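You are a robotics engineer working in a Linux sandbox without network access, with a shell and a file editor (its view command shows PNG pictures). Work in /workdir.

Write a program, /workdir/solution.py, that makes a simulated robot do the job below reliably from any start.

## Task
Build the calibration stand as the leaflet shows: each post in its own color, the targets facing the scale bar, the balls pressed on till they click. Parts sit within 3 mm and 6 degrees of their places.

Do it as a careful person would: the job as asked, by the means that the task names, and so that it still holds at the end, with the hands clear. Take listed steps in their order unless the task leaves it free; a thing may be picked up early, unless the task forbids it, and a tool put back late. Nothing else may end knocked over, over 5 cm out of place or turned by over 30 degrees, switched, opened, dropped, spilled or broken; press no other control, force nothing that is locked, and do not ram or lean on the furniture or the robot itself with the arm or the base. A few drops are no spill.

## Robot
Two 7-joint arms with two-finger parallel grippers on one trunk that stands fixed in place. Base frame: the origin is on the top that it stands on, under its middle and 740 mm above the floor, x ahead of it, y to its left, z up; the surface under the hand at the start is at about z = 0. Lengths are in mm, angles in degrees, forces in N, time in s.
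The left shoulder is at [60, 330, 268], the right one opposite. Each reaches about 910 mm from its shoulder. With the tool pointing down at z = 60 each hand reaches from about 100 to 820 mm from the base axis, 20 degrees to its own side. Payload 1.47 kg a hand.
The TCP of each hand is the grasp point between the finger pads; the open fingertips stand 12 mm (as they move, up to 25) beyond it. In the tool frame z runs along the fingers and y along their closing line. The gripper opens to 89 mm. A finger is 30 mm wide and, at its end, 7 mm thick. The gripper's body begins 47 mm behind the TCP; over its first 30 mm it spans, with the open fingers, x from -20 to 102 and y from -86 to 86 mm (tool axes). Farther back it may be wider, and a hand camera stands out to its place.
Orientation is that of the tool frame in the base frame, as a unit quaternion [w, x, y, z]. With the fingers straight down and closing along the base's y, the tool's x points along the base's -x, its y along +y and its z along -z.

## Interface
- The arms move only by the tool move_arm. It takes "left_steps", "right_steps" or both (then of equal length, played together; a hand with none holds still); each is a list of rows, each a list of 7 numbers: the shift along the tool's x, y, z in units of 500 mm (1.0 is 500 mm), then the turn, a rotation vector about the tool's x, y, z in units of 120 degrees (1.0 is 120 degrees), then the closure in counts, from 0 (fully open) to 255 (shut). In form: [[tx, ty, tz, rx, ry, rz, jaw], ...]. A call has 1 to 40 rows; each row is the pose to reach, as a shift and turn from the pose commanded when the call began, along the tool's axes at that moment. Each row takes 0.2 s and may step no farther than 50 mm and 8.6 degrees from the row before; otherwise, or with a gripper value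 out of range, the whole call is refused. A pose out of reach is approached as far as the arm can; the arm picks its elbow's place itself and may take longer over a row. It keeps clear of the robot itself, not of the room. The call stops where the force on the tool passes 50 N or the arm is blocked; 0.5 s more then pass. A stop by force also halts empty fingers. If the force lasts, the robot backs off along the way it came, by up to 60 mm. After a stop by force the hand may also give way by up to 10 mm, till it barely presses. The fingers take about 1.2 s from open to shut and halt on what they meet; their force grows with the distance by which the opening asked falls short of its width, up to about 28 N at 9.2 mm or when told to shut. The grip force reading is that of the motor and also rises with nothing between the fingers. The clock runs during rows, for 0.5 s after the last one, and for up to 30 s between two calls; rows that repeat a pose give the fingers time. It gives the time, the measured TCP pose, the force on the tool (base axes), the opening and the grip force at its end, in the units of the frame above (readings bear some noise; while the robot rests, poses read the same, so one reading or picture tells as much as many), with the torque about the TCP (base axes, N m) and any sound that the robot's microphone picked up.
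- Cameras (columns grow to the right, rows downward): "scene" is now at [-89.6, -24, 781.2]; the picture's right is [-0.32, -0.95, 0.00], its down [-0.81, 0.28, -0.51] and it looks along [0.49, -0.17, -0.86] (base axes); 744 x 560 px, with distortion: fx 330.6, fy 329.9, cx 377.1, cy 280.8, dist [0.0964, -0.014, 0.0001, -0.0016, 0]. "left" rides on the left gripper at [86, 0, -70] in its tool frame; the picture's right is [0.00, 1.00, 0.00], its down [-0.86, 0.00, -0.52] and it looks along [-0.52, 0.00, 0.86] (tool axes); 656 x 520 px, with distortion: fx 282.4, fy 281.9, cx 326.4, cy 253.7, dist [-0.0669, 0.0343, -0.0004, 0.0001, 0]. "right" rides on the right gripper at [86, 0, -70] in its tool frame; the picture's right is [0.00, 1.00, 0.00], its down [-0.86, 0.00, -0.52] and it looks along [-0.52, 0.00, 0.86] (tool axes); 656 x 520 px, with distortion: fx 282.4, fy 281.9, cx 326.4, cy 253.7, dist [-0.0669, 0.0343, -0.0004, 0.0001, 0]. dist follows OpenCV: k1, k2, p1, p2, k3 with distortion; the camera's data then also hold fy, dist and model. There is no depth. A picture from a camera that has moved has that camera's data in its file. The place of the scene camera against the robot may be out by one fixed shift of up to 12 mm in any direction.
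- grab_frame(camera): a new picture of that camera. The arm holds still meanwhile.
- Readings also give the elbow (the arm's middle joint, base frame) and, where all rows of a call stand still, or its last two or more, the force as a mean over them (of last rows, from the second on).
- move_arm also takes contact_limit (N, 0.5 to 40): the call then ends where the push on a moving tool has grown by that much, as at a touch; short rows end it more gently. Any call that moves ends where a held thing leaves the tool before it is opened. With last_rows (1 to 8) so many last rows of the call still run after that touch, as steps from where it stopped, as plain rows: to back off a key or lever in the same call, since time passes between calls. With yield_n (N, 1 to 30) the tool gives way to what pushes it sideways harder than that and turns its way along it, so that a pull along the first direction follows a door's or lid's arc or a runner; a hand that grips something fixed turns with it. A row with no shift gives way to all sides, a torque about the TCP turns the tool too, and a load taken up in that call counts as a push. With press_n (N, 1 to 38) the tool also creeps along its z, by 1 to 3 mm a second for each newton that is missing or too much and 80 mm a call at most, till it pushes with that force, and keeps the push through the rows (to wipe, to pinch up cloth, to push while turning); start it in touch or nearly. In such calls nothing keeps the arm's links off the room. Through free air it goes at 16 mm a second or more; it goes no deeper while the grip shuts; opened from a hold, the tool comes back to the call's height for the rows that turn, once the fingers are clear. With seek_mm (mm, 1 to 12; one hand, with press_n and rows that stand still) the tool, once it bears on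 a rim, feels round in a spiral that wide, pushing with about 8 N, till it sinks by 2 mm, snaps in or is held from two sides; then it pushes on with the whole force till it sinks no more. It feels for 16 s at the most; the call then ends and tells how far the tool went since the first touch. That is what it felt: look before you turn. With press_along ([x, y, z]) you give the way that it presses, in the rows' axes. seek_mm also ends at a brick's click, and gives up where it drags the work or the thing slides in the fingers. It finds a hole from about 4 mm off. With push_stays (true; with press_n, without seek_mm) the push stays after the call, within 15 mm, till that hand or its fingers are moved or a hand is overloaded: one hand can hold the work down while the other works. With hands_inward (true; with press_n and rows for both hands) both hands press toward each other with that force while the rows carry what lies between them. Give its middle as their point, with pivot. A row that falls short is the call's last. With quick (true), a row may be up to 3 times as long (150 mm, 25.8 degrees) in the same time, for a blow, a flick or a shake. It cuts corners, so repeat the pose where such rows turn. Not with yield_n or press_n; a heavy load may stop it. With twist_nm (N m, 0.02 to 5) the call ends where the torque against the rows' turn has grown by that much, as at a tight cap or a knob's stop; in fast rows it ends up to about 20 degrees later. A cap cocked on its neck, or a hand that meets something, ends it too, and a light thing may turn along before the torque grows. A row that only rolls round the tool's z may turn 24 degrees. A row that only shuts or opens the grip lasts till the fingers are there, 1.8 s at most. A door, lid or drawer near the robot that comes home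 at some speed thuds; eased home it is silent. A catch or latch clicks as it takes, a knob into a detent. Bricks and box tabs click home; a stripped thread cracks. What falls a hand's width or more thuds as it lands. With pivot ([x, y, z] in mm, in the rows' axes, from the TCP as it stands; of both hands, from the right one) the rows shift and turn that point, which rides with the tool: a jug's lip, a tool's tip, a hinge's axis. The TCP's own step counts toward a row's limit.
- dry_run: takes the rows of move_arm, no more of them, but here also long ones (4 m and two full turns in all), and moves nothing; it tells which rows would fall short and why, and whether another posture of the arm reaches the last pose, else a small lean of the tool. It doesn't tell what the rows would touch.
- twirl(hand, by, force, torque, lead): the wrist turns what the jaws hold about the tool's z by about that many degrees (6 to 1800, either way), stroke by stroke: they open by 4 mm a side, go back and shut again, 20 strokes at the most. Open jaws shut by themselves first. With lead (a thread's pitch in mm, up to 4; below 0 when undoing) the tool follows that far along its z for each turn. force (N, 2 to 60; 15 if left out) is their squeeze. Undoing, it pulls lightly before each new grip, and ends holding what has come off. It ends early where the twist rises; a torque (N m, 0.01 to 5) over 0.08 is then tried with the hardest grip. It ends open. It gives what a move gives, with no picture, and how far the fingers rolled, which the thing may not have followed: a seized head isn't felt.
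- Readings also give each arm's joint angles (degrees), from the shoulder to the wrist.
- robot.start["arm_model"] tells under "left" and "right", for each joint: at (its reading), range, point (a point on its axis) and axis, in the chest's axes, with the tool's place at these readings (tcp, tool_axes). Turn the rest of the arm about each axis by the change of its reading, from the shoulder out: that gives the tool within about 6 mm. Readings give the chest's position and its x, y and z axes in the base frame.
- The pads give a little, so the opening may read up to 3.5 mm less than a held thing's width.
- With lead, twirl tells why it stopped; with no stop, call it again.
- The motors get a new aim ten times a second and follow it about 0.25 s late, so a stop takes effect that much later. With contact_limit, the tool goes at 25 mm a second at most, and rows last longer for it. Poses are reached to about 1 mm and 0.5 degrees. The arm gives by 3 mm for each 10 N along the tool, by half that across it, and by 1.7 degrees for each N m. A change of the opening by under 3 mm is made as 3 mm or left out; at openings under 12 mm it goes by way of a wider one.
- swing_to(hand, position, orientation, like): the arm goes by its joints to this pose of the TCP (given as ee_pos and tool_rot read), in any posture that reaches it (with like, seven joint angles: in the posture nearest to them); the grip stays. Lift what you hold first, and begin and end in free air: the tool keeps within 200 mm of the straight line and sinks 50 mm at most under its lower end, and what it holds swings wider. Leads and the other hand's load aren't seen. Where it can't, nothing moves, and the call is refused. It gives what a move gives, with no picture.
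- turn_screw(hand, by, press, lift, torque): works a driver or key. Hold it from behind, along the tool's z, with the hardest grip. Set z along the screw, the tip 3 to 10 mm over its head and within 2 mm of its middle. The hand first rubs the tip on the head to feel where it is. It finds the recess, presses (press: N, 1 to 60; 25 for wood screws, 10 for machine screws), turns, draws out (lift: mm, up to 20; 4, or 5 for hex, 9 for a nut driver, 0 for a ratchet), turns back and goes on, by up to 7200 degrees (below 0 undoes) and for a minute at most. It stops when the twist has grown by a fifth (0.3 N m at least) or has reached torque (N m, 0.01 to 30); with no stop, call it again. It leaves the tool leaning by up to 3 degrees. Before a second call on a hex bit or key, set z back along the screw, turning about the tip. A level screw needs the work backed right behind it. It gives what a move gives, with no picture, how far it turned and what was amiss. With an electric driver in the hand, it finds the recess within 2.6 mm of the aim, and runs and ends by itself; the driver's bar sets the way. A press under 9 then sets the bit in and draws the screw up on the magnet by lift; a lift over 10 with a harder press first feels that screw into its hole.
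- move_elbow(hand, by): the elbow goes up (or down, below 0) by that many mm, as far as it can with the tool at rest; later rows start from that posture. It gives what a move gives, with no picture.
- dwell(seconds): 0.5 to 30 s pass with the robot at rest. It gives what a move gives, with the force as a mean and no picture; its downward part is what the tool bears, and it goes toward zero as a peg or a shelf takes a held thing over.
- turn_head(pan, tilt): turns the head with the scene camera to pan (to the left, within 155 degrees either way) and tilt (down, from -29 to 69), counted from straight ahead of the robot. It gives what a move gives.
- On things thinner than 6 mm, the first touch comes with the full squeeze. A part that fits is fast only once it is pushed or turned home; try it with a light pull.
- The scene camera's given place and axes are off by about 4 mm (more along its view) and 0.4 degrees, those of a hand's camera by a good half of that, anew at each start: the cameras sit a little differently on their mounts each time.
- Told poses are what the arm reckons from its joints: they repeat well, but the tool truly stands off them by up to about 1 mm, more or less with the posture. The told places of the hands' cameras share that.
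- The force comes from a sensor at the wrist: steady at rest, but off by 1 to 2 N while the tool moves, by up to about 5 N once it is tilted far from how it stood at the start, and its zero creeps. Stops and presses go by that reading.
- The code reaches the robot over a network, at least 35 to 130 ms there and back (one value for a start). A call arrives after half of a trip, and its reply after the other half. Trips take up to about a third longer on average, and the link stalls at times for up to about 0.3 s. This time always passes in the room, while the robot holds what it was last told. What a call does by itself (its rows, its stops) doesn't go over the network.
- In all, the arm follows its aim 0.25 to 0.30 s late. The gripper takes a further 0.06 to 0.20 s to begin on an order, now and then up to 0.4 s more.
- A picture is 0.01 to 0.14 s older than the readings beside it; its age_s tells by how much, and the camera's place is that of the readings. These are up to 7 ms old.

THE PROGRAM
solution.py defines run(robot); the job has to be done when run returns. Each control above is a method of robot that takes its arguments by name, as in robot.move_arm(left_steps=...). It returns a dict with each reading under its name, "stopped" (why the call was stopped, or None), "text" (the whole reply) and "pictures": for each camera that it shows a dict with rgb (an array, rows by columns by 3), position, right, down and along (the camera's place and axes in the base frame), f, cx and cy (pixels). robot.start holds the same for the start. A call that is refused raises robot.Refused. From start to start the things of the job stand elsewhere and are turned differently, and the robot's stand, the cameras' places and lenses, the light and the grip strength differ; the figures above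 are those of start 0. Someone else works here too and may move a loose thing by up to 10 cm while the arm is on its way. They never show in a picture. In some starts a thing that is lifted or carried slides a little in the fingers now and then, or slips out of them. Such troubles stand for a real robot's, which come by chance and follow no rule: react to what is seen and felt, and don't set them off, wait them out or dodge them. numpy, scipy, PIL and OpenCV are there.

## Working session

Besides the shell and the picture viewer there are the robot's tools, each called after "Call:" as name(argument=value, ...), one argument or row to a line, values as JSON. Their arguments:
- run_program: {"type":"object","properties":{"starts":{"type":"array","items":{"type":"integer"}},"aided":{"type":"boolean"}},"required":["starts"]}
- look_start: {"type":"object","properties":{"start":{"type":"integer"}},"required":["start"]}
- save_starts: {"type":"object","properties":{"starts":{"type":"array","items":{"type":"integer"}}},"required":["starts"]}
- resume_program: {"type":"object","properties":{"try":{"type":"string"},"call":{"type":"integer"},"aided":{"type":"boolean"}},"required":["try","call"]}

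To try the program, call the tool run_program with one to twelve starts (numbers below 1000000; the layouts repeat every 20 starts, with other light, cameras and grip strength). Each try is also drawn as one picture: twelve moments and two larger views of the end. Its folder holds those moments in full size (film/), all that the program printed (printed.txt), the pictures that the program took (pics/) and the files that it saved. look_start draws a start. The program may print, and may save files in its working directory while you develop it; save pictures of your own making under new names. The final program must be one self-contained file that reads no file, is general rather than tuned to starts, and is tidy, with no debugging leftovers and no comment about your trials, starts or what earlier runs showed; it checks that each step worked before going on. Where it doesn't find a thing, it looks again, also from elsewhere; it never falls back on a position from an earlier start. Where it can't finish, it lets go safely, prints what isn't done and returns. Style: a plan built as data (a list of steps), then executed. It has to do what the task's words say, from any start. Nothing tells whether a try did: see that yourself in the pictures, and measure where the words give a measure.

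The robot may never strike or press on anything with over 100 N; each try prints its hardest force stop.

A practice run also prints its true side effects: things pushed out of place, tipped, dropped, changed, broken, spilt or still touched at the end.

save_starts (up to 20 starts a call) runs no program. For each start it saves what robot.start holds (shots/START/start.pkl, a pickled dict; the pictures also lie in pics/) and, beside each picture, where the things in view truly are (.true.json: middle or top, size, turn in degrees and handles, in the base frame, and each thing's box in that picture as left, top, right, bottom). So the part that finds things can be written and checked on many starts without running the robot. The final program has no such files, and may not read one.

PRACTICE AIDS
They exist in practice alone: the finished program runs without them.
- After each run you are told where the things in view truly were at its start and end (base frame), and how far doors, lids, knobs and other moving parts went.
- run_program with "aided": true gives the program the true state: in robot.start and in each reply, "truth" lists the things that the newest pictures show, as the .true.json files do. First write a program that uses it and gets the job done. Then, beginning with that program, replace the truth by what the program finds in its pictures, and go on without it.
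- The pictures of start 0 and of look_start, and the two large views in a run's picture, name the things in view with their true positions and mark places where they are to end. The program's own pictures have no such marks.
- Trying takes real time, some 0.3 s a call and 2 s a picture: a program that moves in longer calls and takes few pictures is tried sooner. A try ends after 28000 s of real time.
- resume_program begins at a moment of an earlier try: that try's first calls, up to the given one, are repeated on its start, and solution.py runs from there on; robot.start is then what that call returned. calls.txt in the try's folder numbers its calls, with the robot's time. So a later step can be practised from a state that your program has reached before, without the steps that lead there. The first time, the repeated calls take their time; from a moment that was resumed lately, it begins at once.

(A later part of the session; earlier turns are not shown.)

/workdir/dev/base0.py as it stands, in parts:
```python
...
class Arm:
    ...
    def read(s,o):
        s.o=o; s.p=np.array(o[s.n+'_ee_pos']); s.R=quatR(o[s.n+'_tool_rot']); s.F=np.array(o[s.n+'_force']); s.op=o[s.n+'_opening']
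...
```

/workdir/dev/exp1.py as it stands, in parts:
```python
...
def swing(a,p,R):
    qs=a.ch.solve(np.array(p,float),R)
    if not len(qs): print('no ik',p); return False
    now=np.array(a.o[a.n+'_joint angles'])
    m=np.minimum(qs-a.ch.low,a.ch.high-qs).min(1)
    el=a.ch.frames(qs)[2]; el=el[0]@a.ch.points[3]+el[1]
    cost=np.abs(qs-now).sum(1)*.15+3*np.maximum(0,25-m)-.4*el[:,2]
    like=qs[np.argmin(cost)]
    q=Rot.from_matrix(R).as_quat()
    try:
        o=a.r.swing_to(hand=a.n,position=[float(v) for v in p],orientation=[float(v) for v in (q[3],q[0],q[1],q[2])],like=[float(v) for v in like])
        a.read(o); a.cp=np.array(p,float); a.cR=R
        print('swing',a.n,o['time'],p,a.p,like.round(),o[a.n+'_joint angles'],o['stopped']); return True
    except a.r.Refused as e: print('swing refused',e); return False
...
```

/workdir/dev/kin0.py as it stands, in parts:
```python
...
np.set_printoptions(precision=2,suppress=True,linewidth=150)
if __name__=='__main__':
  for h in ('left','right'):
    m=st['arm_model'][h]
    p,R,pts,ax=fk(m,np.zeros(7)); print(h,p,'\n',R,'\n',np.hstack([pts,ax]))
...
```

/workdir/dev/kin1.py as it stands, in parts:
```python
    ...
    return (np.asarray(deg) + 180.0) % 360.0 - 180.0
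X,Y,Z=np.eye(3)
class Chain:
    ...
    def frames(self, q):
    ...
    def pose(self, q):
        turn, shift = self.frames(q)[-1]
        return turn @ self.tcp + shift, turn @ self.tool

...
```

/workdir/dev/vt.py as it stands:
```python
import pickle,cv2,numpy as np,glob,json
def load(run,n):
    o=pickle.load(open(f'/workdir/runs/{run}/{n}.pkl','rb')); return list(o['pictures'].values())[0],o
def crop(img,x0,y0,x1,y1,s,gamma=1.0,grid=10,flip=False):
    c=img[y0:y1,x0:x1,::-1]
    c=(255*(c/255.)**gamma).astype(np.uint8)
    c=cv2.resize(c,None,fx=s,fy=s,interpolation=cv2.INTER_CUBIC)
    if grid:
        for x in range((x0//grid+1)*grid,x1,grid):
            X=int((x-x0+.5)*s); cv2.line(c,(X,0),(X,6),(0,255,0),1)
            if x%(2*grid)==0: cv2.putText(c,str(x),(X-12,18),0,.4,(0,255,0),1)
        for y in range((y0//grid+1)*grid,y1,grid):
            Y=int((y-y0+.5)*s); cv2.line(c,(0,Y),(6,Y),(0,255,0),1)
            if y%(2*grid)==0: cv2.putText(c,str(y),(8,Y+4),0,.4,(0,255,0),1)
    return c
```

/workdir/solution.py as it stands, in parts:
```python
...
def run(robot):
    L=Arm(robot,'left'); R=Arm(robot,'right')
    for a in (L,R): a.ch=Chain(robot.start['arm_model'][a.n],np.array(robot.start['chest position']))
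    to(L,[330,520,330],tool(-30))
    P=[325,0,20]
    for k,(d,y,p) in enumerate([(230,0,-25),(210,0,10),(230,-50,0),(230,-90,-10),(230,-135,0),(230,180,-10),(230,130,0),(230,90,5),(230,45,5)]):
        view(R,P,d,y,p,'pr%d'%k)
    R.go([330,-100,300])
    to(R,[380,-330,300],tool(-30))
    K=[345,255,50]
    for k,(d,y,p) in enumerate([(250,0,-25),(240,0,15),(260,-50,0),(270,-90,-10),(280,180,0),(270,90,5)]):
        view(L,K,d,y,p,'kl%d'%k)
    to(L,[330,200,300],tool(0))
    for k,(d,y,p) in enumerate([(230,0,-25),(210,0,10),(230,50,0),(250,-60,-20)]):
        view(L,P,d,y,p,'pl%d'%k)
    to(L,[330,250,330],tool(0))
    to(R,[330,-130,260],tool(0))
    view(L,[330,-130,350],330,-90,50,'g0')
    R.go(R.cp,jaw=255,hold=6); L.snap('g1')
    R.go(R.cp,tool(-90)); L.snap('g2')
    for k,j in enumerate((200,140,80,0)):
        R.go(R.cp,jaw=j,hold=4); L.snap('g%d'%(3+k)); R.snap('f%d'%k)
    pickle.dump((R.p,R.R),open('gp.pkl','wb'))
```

View /workdir/v/b.png

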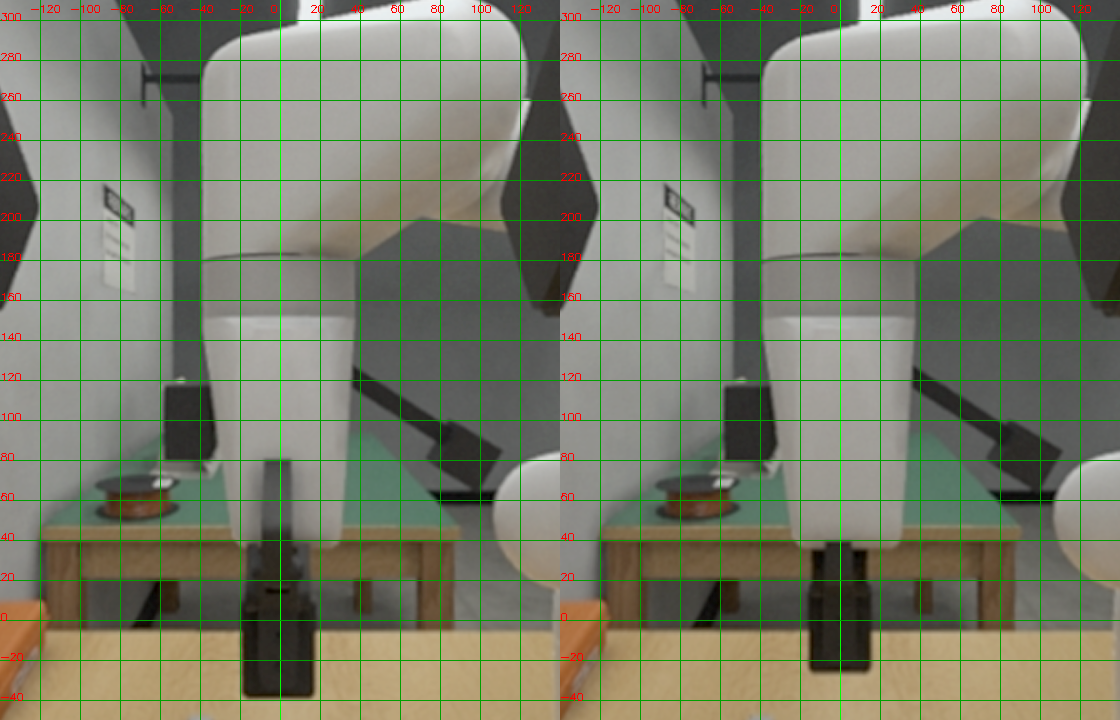

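View /workdir/v/a.png

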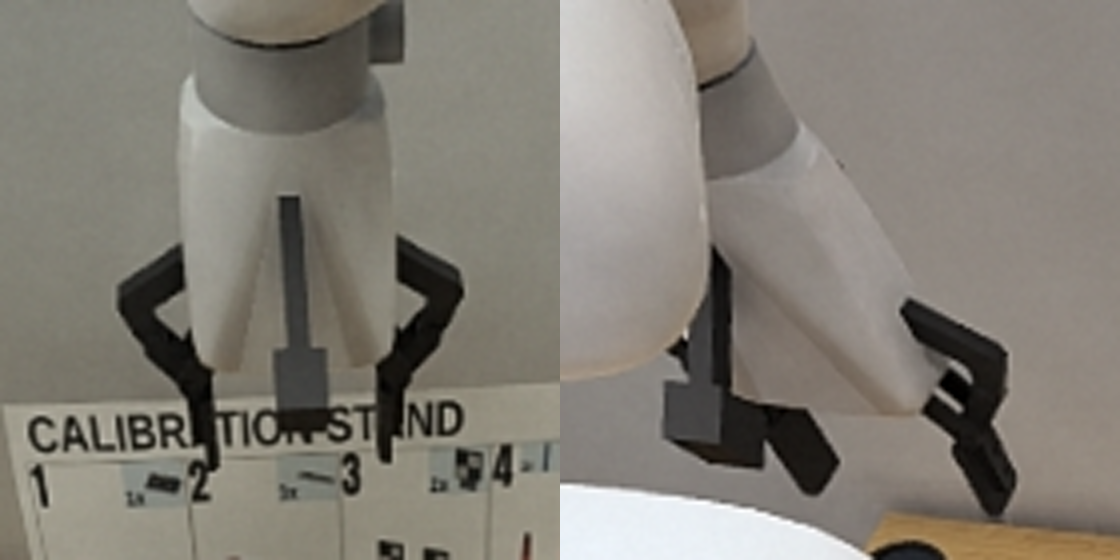

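```bash
cd /workdir; mkdir -p src; cat > src/10_math.py <<'EOF'
import itertools
from dataclasses import dataclass, field

import cv2
import numpy as np
from scipy.spatial.transform import Rotation

X, Y, Z = EYE = np.eye(3)


# ---------------------------------------------------------------- geometry

def unit(v):
    v = np.asarray(v, float)
    return v / np.maximum(np.linalg.norm(v, axis=-1, keepdims=True), 1e-12)


def norm(v):
    return np.linalg.norm(v, axis=-1)


def turned(vector):
    """Rotation matrix of a rotation vector in degrees."""
    return Rotation.from_rotvec(np.array(vector, float), degrees=True).as_matrix()


def spin(axis, degrees):
    return turned(np.multiply.outer(degrees, unit(axis)))


def turn_of(R):
    return Rotation.from_matrix(R).as_rotvec(degrees=True)


def angle(a, b):
    return np.degrees(np.arccos(np.clip((unit(a) * unit(b)).sum(-1), -1, 1)))


def heading(v):
    return np.degrees(np.arctan2(v[1], v[0]))


class Pose:
    """A place and an orientation; a @ b chains two of them."""

    def __init__(self, p=(0, 0, 0), R=EYE):
        self.p, self.R = np.array(p, float), np.array(R, float)

    def __matmul__(self, other):
        return Pose(self(other.p), self.R @ other.R)

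    def __call__(self, points):
        return np.asarray(points, float) @ self.R.T + self.p

    def inverse(self):
        return Pose(-self.p @ self.R, self.R.T)

    def local(self, points):
        return (np.asarray(points, float) - self.p) @ self.R

    def shifted(self, by):
        return Pose(self.p + by, self.R)

    def nudged(self, step):
        """Shifted by step[:3] and turned by step[3:], both in its own axes."""
        return self @ Pose(step[:3], turned(step[3:6]))

    def step_to(self, other):
        return np.r_[self.local(other.p), turn_of(self.R.T @ other.R)]


def flat(x, y, z=0.0, yaw=0.0):
    return Pose((x, y, z), spin(Z, yaw))


def pointing(yaw=0.0, pitch=0.0):
    """Tool axes: fingers down, leaned by pitch toward where the camera looks."""
    return spin(Z, yaw) @ spin(Y, 180.0 - pitch)


@dataclass
class Solid:
    """A box, a rod along z or a ball, given by its half sizes."""
    kind: str
    pose: Pose
    half: np.ndarray
    paint: str
    crisp: bool = True

    def moved(self, pose):
        return Solid(self.kind, pose @ self.pose, self.half, self.paint, self.crisp)

    def distance(self, points):
        q = self.pose.local(points)
        if self.kind == 'ball':
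            return norm(q) - self.half[0]
        if self.kind == 'rod':
            q = np.stack([norm(q[..., :2]), np.abs(q[..., 2])], -1) - self.half[1:]
        else:
            q = np.abs(q) - self.half
        return norm(np.maximum(q, 0)) + np.minimum(q.max(-1), 0)

    def depth(self, eye, rays):
        """How far each unit ray from the eye goes till it enters the solid."""
        o, d = self.pose.local(eye), rays @ self.pose.R
        d = np.where(np.abs(d) < 1e-9, 1e-9, d)
        ends = np.stack([(-self.half - o) / d, (self.half - o) / d])
        near, far = ends.min(0).max(1), ends.max(0).min(1)
        if self.kind != 'box':
            n = 3 if self.kind == 'ball' else 2
            a, b = (d[:, :n] ** 2).sum(1), d[:, :n] @ o[:n]
            square = b * b - a * (o[:n] @ o[:n] - self.half[0] ** 2)
            root = np.sqrt(np.maximum(square, 0))
            near = np.maximum(near, (-b - root) / a)
            far = np.where(square > 0, np.minimum(far, (root - b) / a), -1)
        return np.where((near < far) & (near > 0), near, np.inf)

    def outline(self, eye, gap):
        """Points on the silhouette seen from the eye, and its direction at each."""
        o, h = self.pose.local(eye), self.half
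        points, ways = [np.zeros((0, 3))], [np.zeros((0, 3))]

        def line(middle, axis):
            count = int(2 * h[axis] / gap)
            if count:
                along = ((np.arange(count) + 0.5) / count * 2 - 1) * (h[axis] - 0.3 * gap)
                points.append(middle + np.outer(along, EYE[axis]))
                ways.append(np.tile(EYE[axis], (count, 1)))

        turns = np.linspace(0, 2 * np.pi, max(12, int(2 * np.pi * h[0] / gap)), endpoint=False)
        ring = np.c_[np.cos(turns), np.sin(turns), 0 * turns]
        if self.kind == 'box':
            for axis, s, t in itertools.product(range(3), (-1, 1), (-1, 1)):
                i, j = (axis + 1) % 3, (axis + 2) % 3
                if (s * o[i] > h[i]) != (t * o[j] > h[j]):
                    line(s * h[i] * EYE[i] + t * h[j] * EYE[j], axis)
        elif self.kind == 'rod':
            for s in (-1, 1):
                rim = ring[(ring @ o > h[0]) != (s * o[2] > h[2])]
                points.append(rim * h[0] + s * h[2] * Z)
                ways.append(np.cross(Z, rim))
                if norm(o[:2]) > h[0]:
                    side = heading(o) + s * np.degrees(np.arccos(h[0] / norm(o[:2])))
                    line(spin(Z, side) @ X * h[0], 2)
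        else:
            sine, w = min(h[0] / norm(o), 1.0), unit(o)
            u = unit(np.cross(w, EYE[np.argmin(np.abs(w))]))
            rim = ring @ np.array([u, np.cross(w, u), w])
            points.append(h[0] * (rim * np.sqrt(1 - sine ** 2) + sine * w))
            ways.append(np.cross(w, rim))
        return self.pose(np.vstack(points)), np.vstack(ways) @ self.pose.R.T


def box(x, y, z, paint, crisp=True):
    """A box between the given lower and upper limits."""
    limits = np.array([x, y, z], float)
    return Solid('box', Pose(limits.mean(1)), np.ptp(limits, axis=1) / 2, paint, crisp)


def rod(x, y, z, radius, paint, crisp=True):
    return Solid('rod', Pose((x, y, np.mean(z))), np.array([radius, radius, np.ptp(z) / 2]), paint, crisp)


def sphere(centre, radius, paint):
    return Solid('ball', Pose(centre), np.full(3, float(radius)), paint)


def distance_to(solids, points):
    return np.min([s.distance(points) for s in solids] + [np.full(np.shape(points)[:-1], 1e4)], axis=0)


def cast(solids, eye, rays):
    """Index and depth of the first solid along each ray; -1 where it meets the table."""
    table = np.where(rays[:, 2] < -1e-3, -eye[2] / np.minimum(rays[:, 2], -1e-3), 1e5)
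    depths = np.array([table] + [s.depth(eye, rays) for s in solids])
    return depths.argmin(0) - 1, depths.min(0)
EOF
cat > dev/dims.py <<'EOF'
import sys; sys.path.insert(0,'/workdir/dev')
exec(open('/workdir/src/10_math.py').read())
from vt import load
from scipy.optimize import least_squares
np.set_printoptions(precision=2,suppress=True,linewidth=160)
PAINT=dict(wood=(200,165,105),black=(35,35,36),slate=(62,64,65),gray=(140,140,138),steel=(150,148,145),white=(205,203,198),red=(150,25,30),yellow=(185,140,20),blue=(25,75,135),ink=(25,22,18),paper=(190,180,165),holder=(85,85,83),alu=(200,200,200))
class View:
    def __init__(s,p):
        s.img=p['rgb'].astype(np.float32); U,_,V=np.linalg.svd(np.array([p['right'],p['down'],p['along']]).T)
        s.told=Pose(p['position'],U@V); s.f=np.array([p['f'],p['fy']]); s.c=np.array([p['cx'],p['cy']]); s.d=np.array(p['dist'])
    def px(s,P,pose):
        q=pose.local(P); x,y=q[...,0]/q[...,2],q[...,1]/q[...,2]; r=x*x+y*y; k1,k2,p1,p2,k3=s.d
        g=1+r*(k1+r*(k2+r*k3))
        return np.stack([x*g+2*p1*x*y+p2*(r+2*x*x),y*g+p1*(r+2*y*y)+2*p2*x*y],-1)*s.f+s.c
    def rays(s,uv,pose):
        K=np.array([[s.f[0],0,s.c[0]],[0,s.f[1],s.c[1]],[0,0,1]])
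        n=cv2.undistortPoints(np.asarray(uv,float).reshape(-1,1,2),K,s.d).reshape(-1,2)
        return unit(np.c_[n,np.ones(len(n))]@pose.R.T)
    def at(s,uv):
        uv=uv.astype(np.float32); return cv2.remap(s.img,uv[...,0],uv[...,1],cv2.INTER_CUBIC,borderMode=cv2.BORDER_REPLICATE)
def measure(v,pose,solids,reach,gap=2.):
    out=[]
    cols=np.array([PAINT[s.paint] for s in solids]+[PAINT['wood']],float)
    for i,s in enumerate(solids):
        if not s.crisp: continue
        P,T=s.outline(pose.p,gap)
        if not len(P): continue
        uv=v.px(P,pose); t=unit(v.px(P+T*.1,pose)-uv); n=t[:,::-1]*[1,-1]
        ok=(uv[:,0]>8)&(uv[:,0]<648)&(uv[:,1]>8)&(uv[:,1]<450)&(pose.local(P)[:,2]>20)&~((uv[:,1]>295)&(np.abs(uv[:,0]-326)>95))
        P,uv,t,n=P[ok],uv[ok],t[ok],n[ok]
        if not len(P): continue
        ids=[cast(solids,pose.p,v.rays(uv+k*n,pose))[0] for k in (-2,-.3,.3,2)]
        ok=((ids[1]==i)!=(ids[2]==i))&(ids[0]==ids[1])&(ids[2]==ids[3])
        d=cols[ids[2]]-cols[ids[1]]; ok&=norm(d)>25
        P,uv,t,n,d=P[ok],uv[ok],t[ok],n[ok],d[ok]
        if not len(P): continue
        k=np.arange(-reach-1,reach+1.01,.25)
        prof=sum(v.at(uv[:,None]+k[None,:,None]*n[:,None]+a*t[:,None]) for a in (-.8,0,.8))/3
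        prof=(prof*unit(d)[:,None]).sum(-1); g=prof[:,6:]-prof[:,:-6]; kk=k[3:-3]
        j=np.clip(g.argmax(1),1,g.shape[1]-2); r=np.arange(len(j)); a,b,c=g[r,j-1],g[r,j],g[r,j+1]
        off=kk[j]+.25*np.clip(.5*(a-c)/np.minimum(a-2*b+c,-1e-6),-1,1)
        ok=(b>10)&(b>=a)&(b>=c)
        out.append((i,s.pose.local(P[ok])/s.half,n[ok],(uv+off[:,None]*n)[ok],np.minimum(b[ok]/50,1)))
    return out
def fitdims(views,hands,build,dims,sig,viewsig=.4,reaches=(6,4,3,2,2)):
    names=list(dims); d0=np.array([dims[k] for k in names],float); sg=np.array([sig.get(k,3) for k in names])
    nh=max(hands)+1; x=np.r_[d0,np.zeros(6*nh+6*len(views))]; nd=len(d0)
    def poses(x): return [v.told.nudged(x[nd+6*h:nd+6*h+6]+x[nd+6*nh+6*i:nd+6*nh+6*i+6]) for i,(v,h) in enumerate(zip(views,hands))]
    for reach in reaches:
        S=build(dict(zip(names,x))); M=[measure(v,p,S,reach) for v,p in zip(views,poses(x))]
        def res(x,raw=False):
            S=build(dict(zip(names,x))); r=[]
            for v,p,m in zip(views,poses(x),M):
                P=np.vstack([S[i].pose(L*S[i].half) for i,L,_,_,_ in m]); n,uv,w=[np.concatenate([e[k] for e in m]) for k in (2,3,4)]
                r.append(((v.px(P,p)-uv)*n).sum(1)*(1 if raw else w))
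            if raw: return r
            r=np.concatenate(r); c=reach*.2; r=np.sign(r)*c*np.sqrt(np.log1p((r/c)**2))
            return np.r_[r/1.,(x[:nd]-d0)/sg,x[nd:nd+6*nh]/np.tile([2,2,2,.3,.3,.3],nh),x[nd+6*nh:]/np.tile([viewsig]*3+[.05]*3,len(views))]
        x=least_squares(res,x,max_nfev=6).x
    print({k:round(float(a),2) for k,a in zip(names,x)}); print('cam',x[nd:nd+6*nh].reshape(-1,6)); print('views',x[nd+6*nh:].reshape(-1,6).std(0),'res',np.array([np.median(np.abs(r)) for r in res(x,True)]))
    return build(dict(zip(names,x))),poses(x),x
def overlay(v,pose,solids,s=3,pad=10):
    P=np.vstack([q.outline(pose.p,1.5)[0] for q in solids]); 
    vis=cast(solids,pose.p,unit(P-pose.p))[1]>norm(P-pose.p)-1
    uv=v.px(P[vis],pose); lo=np.maximum(uv.min(0).astype(int)-pad,0); hi=np.minimum(uv.max(0).astype(int)+pad,[656,520])
    im=cv2.resize((255*(v.img[lo[1]:hi[1],lo[0]:hi[0],::-1]/255)**.7).astype(np.uint8),None,fx=s,fy=s,interpolation=cv2.INTER_CUBIC)
    for a in ((uv-lo+.5)*s-.5).round().astype(int): cv2.circle(im,tuple(int(b) for b in a),0,(0,255,0),1)
    return im[::-1,::-1]
def stack(ims):
    w=max(i.shape[1] for i in ims); return np.vstack([np.pad(i,((0,0),(0,w-i.shape[1]),(0,0))) for i in ims])
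EOF
cat > /tmp/t.py <<'EOF'
exec(open('/workdir/dev/dims.py').read())
V=[View(load('004_start6',n)[0]) for n in ['pr%d'%k for k in range(9)]+['pl%d'%k for k in range(4)]]
def build(d):
    S=[box((-70,70),(-115,115),(0,d['h']),'black')]
    for y in (-1,1):
        S.append(box((d['sx']-d['sw'],d['sx']+d['sw']),(y*d['sy']-d['sl'],y*d['sy']+d['sl']),(d['h'],d['sh']),'gray'))
        S.append(rod(d['px'],y*d['py'],(d['h'],d['ph']),d['pr'],'steel'))
    for c,x,y in (('red',d['rx'],d['ry']),('yellow',d['yx'],0),('blue',d['rx'],-d['ry'])):
        S.append(rod(x,y,(d['h'],d['ch']),d['cr'],c))
    return [s.moved(flat(325+d['x'],d['y'],d['z'],d['yaw'])) for s in S]
dims=dict(h=14,sx=-5,sw=8,sy=48,sl=20,sh=28,px=-44,py=70,ph=32,pr=4,rx=35,ry=85,yx=40,ch=40,cr=14,x=0,y=0,z=0,yaw=0)
S,P,x=fitdims(V,[0]*9+[1]*4,build,dims,dict(x=.3,y=.3,z=.1,yaw=.2))
cv2.imwrite('/workdir/v/a.png',stack([overlay(V[i],P[i],S) for i in (1,6)]))
EOF
time python3 /tmp/t.py
```

```text
{'h': 13.43, 'sx': -7.91, 'sw': 7.34, 'sy': 48.31, 'sl': 19.45, 'sh': 29.31, 'px': -48.32, 'py': 70.36, 'ph': 34.26, 'pr': 2.48, 'rx': 35.28, 'ry': 85.42, 'yx': 40.3, 'ch': 37.11, 'cr': 13.35, 'x': 0.04, 'y': 0.55, 'z': 0.11, 'yaw': 0.08}
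cam [[ 0.08  0.16  3.78 -0.25  0.1  -0.01]
 [-2.21 -2.9   1.38 -0.24  0.12 -0.14]]
views [0.32 0.52 0.44 0.04 0.03 0.02] res [0.12 0.19 0.18 0.15 0.31 0.18 0.21 0.19 0.25 0.17 0.19 0.17 0.13]
real	0m15.219s
user	0m20.846s
sys	0m0.408s
```

View /workdir/v/a.png

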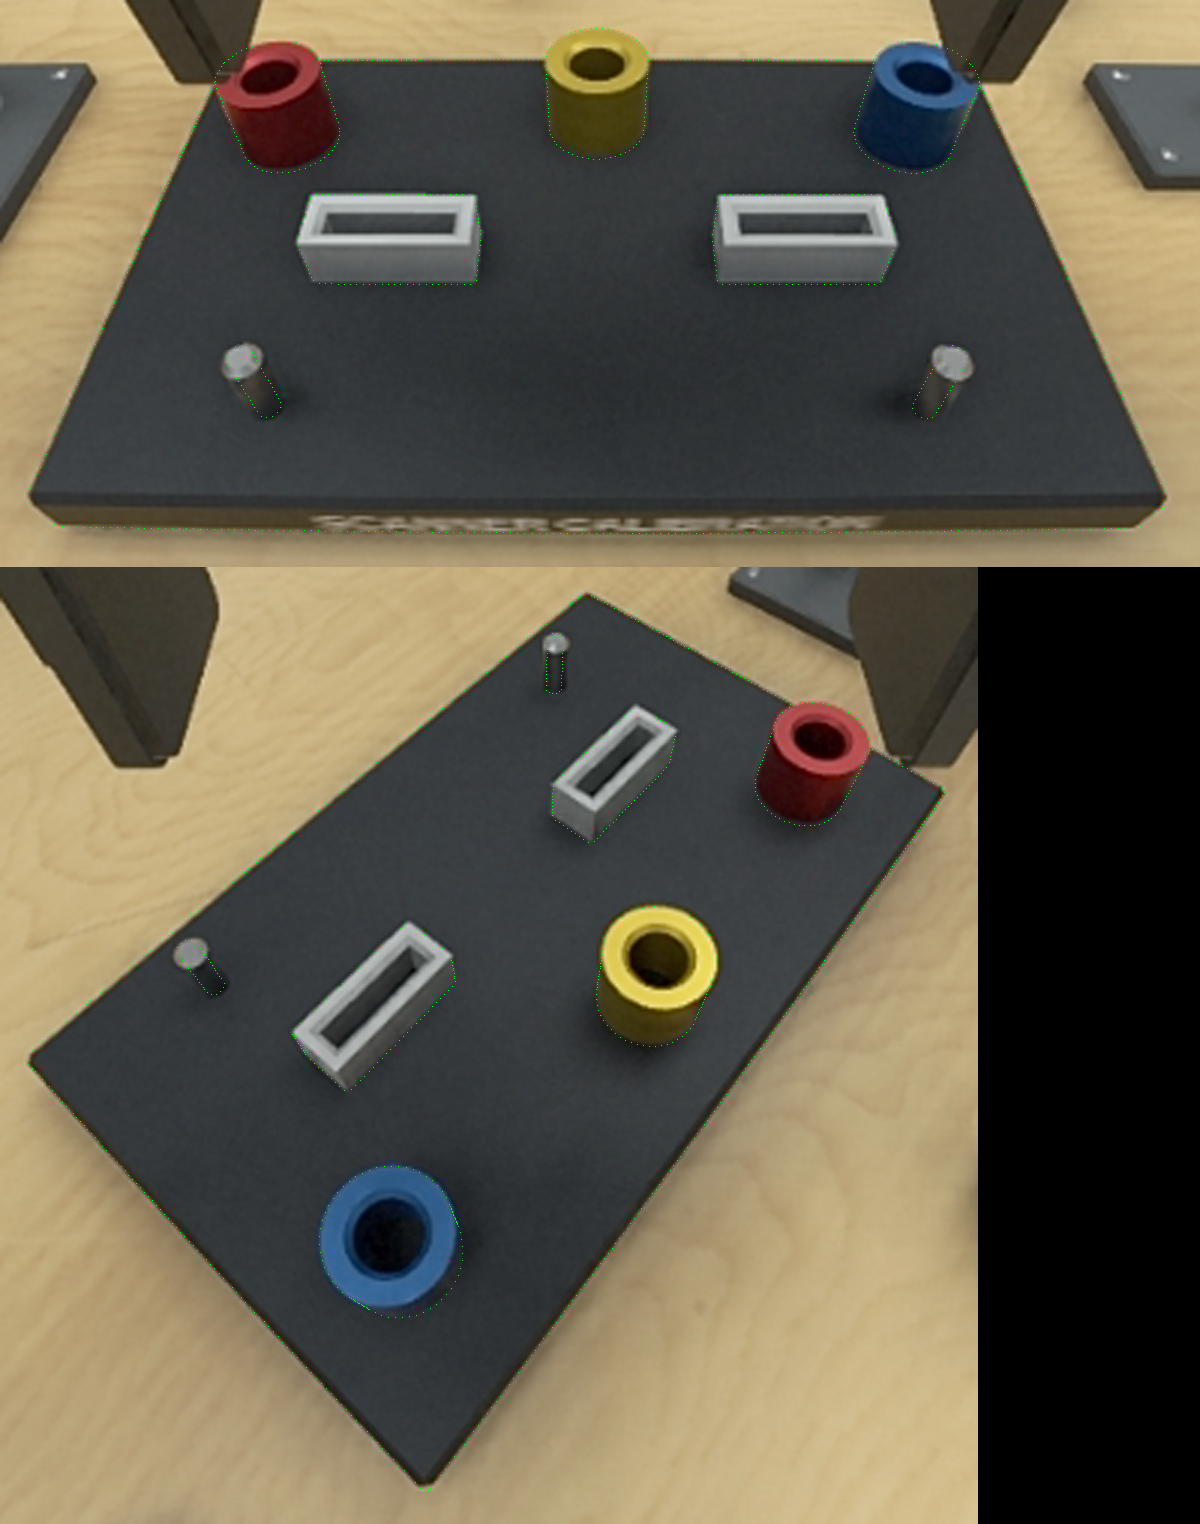

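```bash
cd /workdir; cat > /tmp/t.py <<'EOF'
exec(open('/workdir/dev/dims.py').read())
V=[View(load('004_start6',n)[0]) for n in ['pr%d'%k for k in range(9)]+['pl%d'%k for k in range(4)]]
def build(d):
    S=[box((-d['a'],d['a']),(-d['b'],d['b']),(d['z0'],d['h']),'black')]
    for y in (-1,1):
        S.append(box((-8-d['sw'],-8+d['sw']),(y*48-d['sl'],y*48+d['sl']),(d['h2'],d['sh']),'gray'))
        S.append(rod(-48,y*70,(d['h'],d['ph']-1.5),4,'black',False))
        S.append(rod(-48,y*70,(d['ph']-1.5,d['ph']),d['pr'],'steel'))
    for c,x,y in (('red',35,85),('yellow',40,0),('blue',35,-85)):
        S.append(rod(x,y,(d['h2'],d['ch']),d['cr'],c))
    return [s.moved(flat(325+d['x'],d['y'],0,d['yaw'])) for s in S]
dims=dict(a=70,b=115,z0=0,h=14,h2=14,sw=7.3,sl=19.3,sh=30,ph=34,pr=3.5,ch=38,cr=13.3,x=0,y=0,yaw=0)
S,P,x=fitdims(V,[0]*9+[1]*4,build,dims,dict(x=.3,y=.3,yaw=.2),reaches=(4,3,2,2))
K=[View(load('004_start6',n)[0]) for n in ['kl%d'%k for k in range(6)]]
for k in K: k.told=k.told.nudged(x[len(dims)+6:len(dims)+12])
def build(d):
    S=[box((d['x0'],d['x1']),(-d['b'],d['b']),(0,d['h']),'slate')]
    for y in (-1,1):
        S.append(box((-35-d['sw'],-35+d['sw']),(y*40-d['sl'],y*40+d['sl']),(d['h'],d['sh']),'holder',False))
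        S.append(box((-35-d['tw'],-35+d['tw']),(y*40-d['tl'],y*40+d['tl']),(d['tb'],d['tt']),'gray'))
        S.append(box((-38,-32),(y*40-15,y*40+15),(9,d['tb']),'holder',False))
        for i in (0,1):
          for j in (0,1):
            S.append(box((-35-d['tw']-.1,-35-d['tw']),(y*40+(i-1)*d['cw'],y*40+i*d['cw']),(d['cz']+(j-1)*d['ch'],d['cz']+j*d['ch']),'ink' if i==j else 'paper'))
    for c,y,L in (('blue',60,110),('red',0,80),('yellow',-60,140)):
        S.append(rod(35,y,(9,9+L-d['tip']),d['r'],c))
        S.append(rod(35,y,(9+L-d['tip'],9+L),4,'steel',False))
        S.append(rod(35,y,(d['h'],d['hh']),d['hr'],'holder',False))
    return [s.moved(flat(345+d['x'],255+d['y'],0,0)) for s in S]
dims=dict(x0=-55,x1=55,b=85,h=6,sw=8,sl=20,sh=18,tw=3,tl=25,tb=27,tt=77,cw=24,ch=24,cz=52,tip=10,r=7,hh=20,hr=12,x=0,y=0)
S,P,x=fitdims(K,[0]*6,build,dims,dict(x=.3,y=.3),reaches=(8,6,4,3,2))
cv2.imwrite('/workdir/v/a.png',np.hstack([cv2.resize(o,None,fx=640/o.shape[0],fy=640/o.shape[0]) for o in [overlay(K[i],P[i],S,4) for i in (1,4)]]))
EOF
time python3 /tmp/t.py
```

```text
{'a': 69.66, 'b': 114.69, 'z0': 4.24, 'h': 16.37, 'h2': 18.03, 'sw': 7.4, 'sl': 19.42, 'sh': 32.5, 'ph': 36.18, 'pr': 3.4, 'ch': 40.22, 'cr': 13.32, 'x': 0.04, 'y': 0.38, 'yaw': 0.09}
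cam [[ 0.02  2.09  2.17 -0.13  0.11 -0.01]
 [-2.47 -1.19 -0.27 -0.11  0.15 -0.15]]
views [0.32 0.16 0.22 0.02 0.03 0.02] res [0.16 0.14 0.08 0.11 0.15 0.1  0.09 0.17 0.12 0.2  0.17 0.1  0.14]
{'x0': -59.64, 'x1': 59.52, 'b': 89.57, 'h': 7.17, 'sw': 8.0, 'sl': 20.0, 'sh': 18.0, 'tw': 2.83, 'tl': 24.45, 'tb': 27.21, 'tt': 74.82, 'cw': 22.86, 'ch': 22.88, 'cz': 50.0, 'tip': 11.31, 'r': 6.79, 'hh': 20.0, 'hr': 12.0, 'x': -0.67, 'y': 0.71}
cam [[-0.04 -1.63  1.36 -0.11  0.06  0.15]]
views [0.22 0.38 0.19 0.03 0.03 0.01] res [0.16 0.13 0.12 0.16 0.17 0.16]
real	0m18.237s
user	0m25.518s
sys	0m0.323s
```

View /workdir/v/a.png

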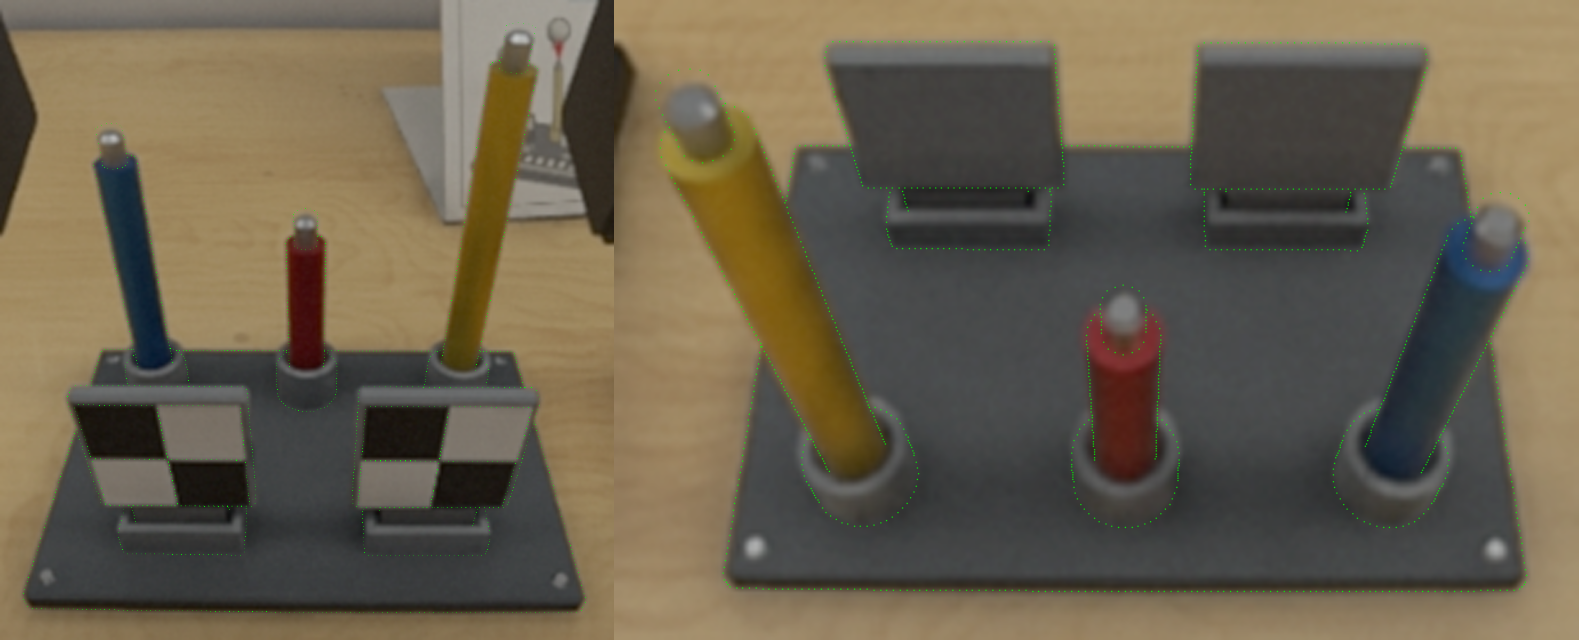

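```bash
cd /workdir; cat > /tmp/t.py <<'EOF'
exec(open('/workdir/dev/dims.py').read())
V=[View(load('003_start0','bar0')[0])]
def build(d):
    S=[box((-85,85),(-12,12),(0,12),'alu')]
    for k in range(6):
        c=(k-2.5)*d['pitch']+d['off']
        S.append(box((c-d['sw'],c+d['sw']),(-d['sl'],d['sl']),(12,12.1),'ink'))
    for s in (-1,1): S.append(rod(s*d['hx'],0,(12,12.1),d['hr'],'ink'))
    return [s.moved(flat(329+d['x'],-564+d['y'],d['z'],11+d['yaw'])) for s in S]
S,P,x=fitdims(V,[0],build,dict(pitch=20,off=0,sw=5,sl=9,hx=70,hr=4.5,x=0,y=0,z=0,yaw=0),dict(z=1),reaches=(7,5,3,2,2))
a=overlay(V[0],P[0],S,3)
V=[View(load('002_start0',n)[0]) for n in ('plate0','plate1','bar0')]
def build(d):
    S=[sphere((0,0,29),d['r'],'white'),rod(0,0,(d['z0'],14),d['cr'],'ink')]
    return [s.moved(flat(468+d['x'],-217+d['y'])) for s in S]
S,P,x=fitdims(V,[0]*3,build,dict(r=19,cr=8,z0=0,x=0,y=0),dict(x=.3,y=.3),reaches=(7,5,3,2,2))
ims=[a]+[overlay(V[i],P[i],S,8) for i in range(3)]
cv2.imwrite('/workdir/v/a.png',np.hstack([cv2.resize(o,None,fx=640/o.shape[0],fy=640/o.shape[0]) for o in ims]))
EOF
time python3 /tmp/t.py
```

```text
{'pitch': 20.18, 'off': 0.54, 'sw': 5.02, 'sl': 8.93, 'hx': 70.29, 'hr': 4.56, 'x': -0.03, 'y': 0.26, 'z': -0.41, 'yaw': 0.59}
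cam [[-0.11  0.57 -1.53  0.12 -0.01  0.  ]]
views [0. 0. 0. 0. 0. 0.] res [0.16]
{'r': 18.94, 'cr': 8.64, 'z0': 0.39, 'x': 0.01, 'y': 0.01}
cam [[-0.81  0.27 -0.31 -0.08 -0.07  0.07]]
views [0.05 0.05 0.03 0.   0.   0.  ] res [0.17 0.16 0.14]
real	0m1.596s
user	0m1.856s
sys	0m0.068s
```

View /workdir/v/a.png

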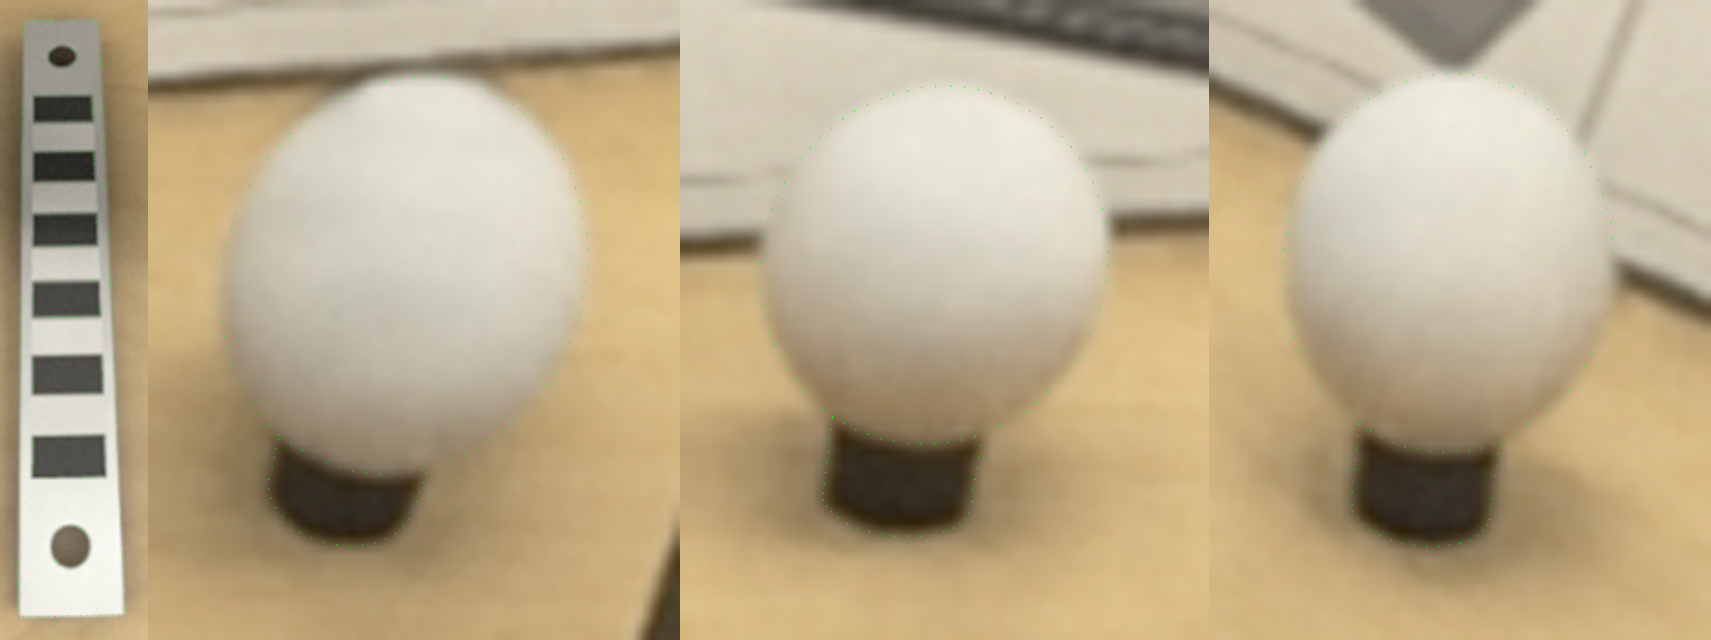

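```bash
cd /workdir; cat > dev/armfit.py <<'EOF'
exec(open('/workdir/dev/dims.py').read())
import pickle
exec(open('/workdir/dev/kin1.py').read().replace('Rot.','Rotation.').split('X,Y,Z=np.eye(3)')[1])
LIMBS=[(0,(0,0,-250),(0,0,0),48),(0,(0,0,0),(0,40,0),48),
 (1,(0,85,0),(0,85,100),46),(1,(0,85,100),(0,0,160),46),
 (2,(0,0,160),(52,0,293),46),
 (3,(52,-75,293),(-25,-60,400),44),(3,(-25,-60,400),(-25,0,450),42),
 (4,(-25,0,450),(-25,0,520),40),(4,(-25,0,520),(-25,55,635),36),
 (5,(-25,0,635),(-101,0,635),44),(5,(-101,0,635),(-101,0,730),39)]
def draw(s,sides):
    st=pickle.load(open(f'/workdir/shots/{s}/start.pkl','rb')); v=View(st['pictures']['scene']); im=v.img[...,::-1].astype(np.uint8).copy()
    for h,sg in zip(('left','right'),sides):
        c=Chain(st['arm_model'][h],np.array(st['chest position'])); F=c.frames(st[h+'_joint angles'])
        for k,a,b,r in LIMBS:
            for t in np.linspace(0,1,3):
                p=F[k][0][0]@(c.shoulder+(np.array(a)*(1-t)+np.array(b)*t)*[1,sg,1])+F[k][1][0]
                P=sphere(p,r,'').outline(v.told.p,8)[0]
                if (unit(v.told.local(P))[:,2]<.45).any(): continue
                cv2.polylines(im,[v.px(P,v.told).astype(np.int32)],True,[(0,0,255),(0,200,0),(255,0,0),(0,200,255),(255,0,255),(255,255,0)][k],1)
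    return im
if __name__=='__main__':
    cv2.imwrite('/workdir/v/a.png',np.hstack([draw(1,(-1,1)),draw(2,(-1,1))]))
EOF
python3 dev/armfit.py
```

```text
(no output)
```

View /workdir/v/a.png

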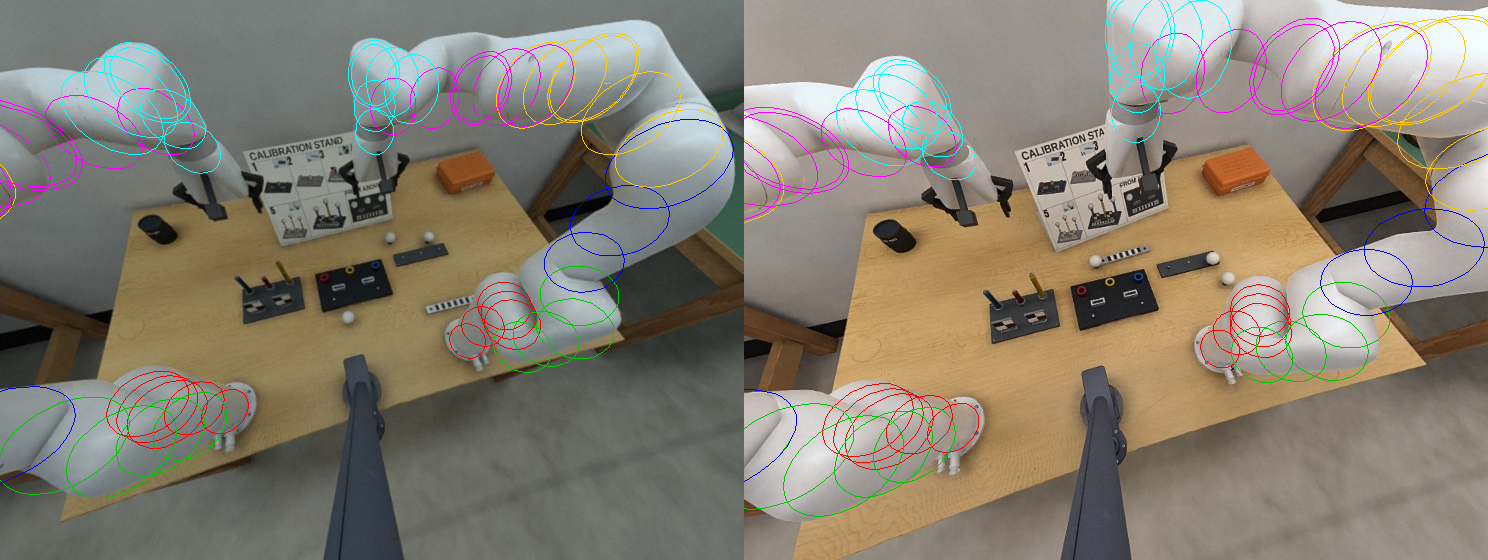

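```bash
cd /workdir; python3 - <<'EOF'
import re
s=open('dev/armfit.py').read()
a=s.index('LIMBS='); b=s.index('def draw')
s=s[:a]+'''LIMBS=[(0,(0,0,-250),(0,0,0),48),(0,(0,-15,0),(0,40,0),48),
 (1,(0,85,0),(0,85,130),44),(1,(0,85,130),(0,0,130),46),
 (2,(0,0,130),(0,0,220),44),(2,(0,0,220),(52,0,293),46),
 (3,(52,0,293),(52,70,293),44),(3,(52,70,293),(-25,50,385),42),(3,(-25,50,385),(-25,0,400),44),
 (4,(-25,0,400),(-25,0,510),42),(4,(-25,0,510),(-25,-55,580),34),(4,(-25,-55,580),(-25,-55,635),34),
 (5,(-25,0,635),(-101,0,635),42),(5,(-101,0,635),(-101,0,730),39)]
'''+s[b:].replace('draw(1,','draw(1,').replace('draw(2,','draw(7,')
open('dev/armfit.py','w').write(s)
EOF
python3 dev/armfit.py
```

```text
(no output)
```

View /workdir/v/a.png

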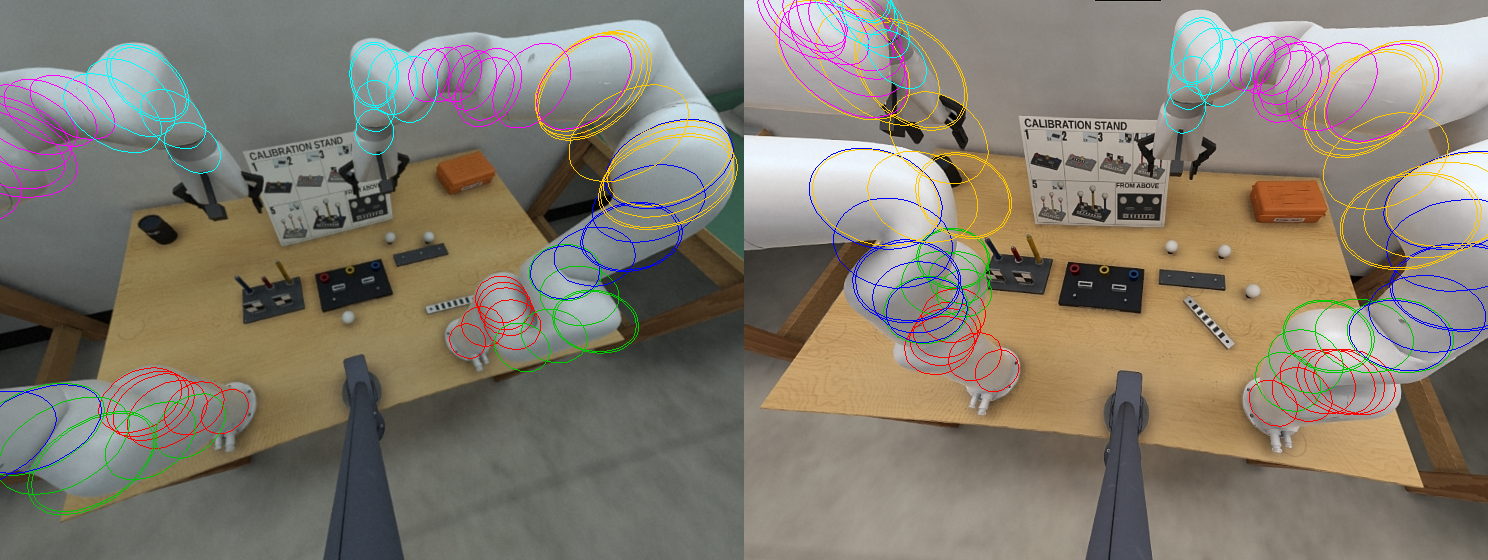

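```bash
cd /workdir; sed -i 's/ (3,(52,0,293),(52,70,293),44).*/ (3,(52,0,293),(52,-80,293),44),(3,(52,-80,293),(-25,-70,335),42),(3,(-25,-70,335),(-25,0,440),44),/; s/(4,(-25,0,400)/(4,(-25,0,440)/; s/draw(1,(-1,1)),draw(7,(-1,1))/draw(1,(-1,1)),draw(10,(-1,1))/' dev/armfit.py; python3 dev/armfit.py
```

```text
(no output)
```

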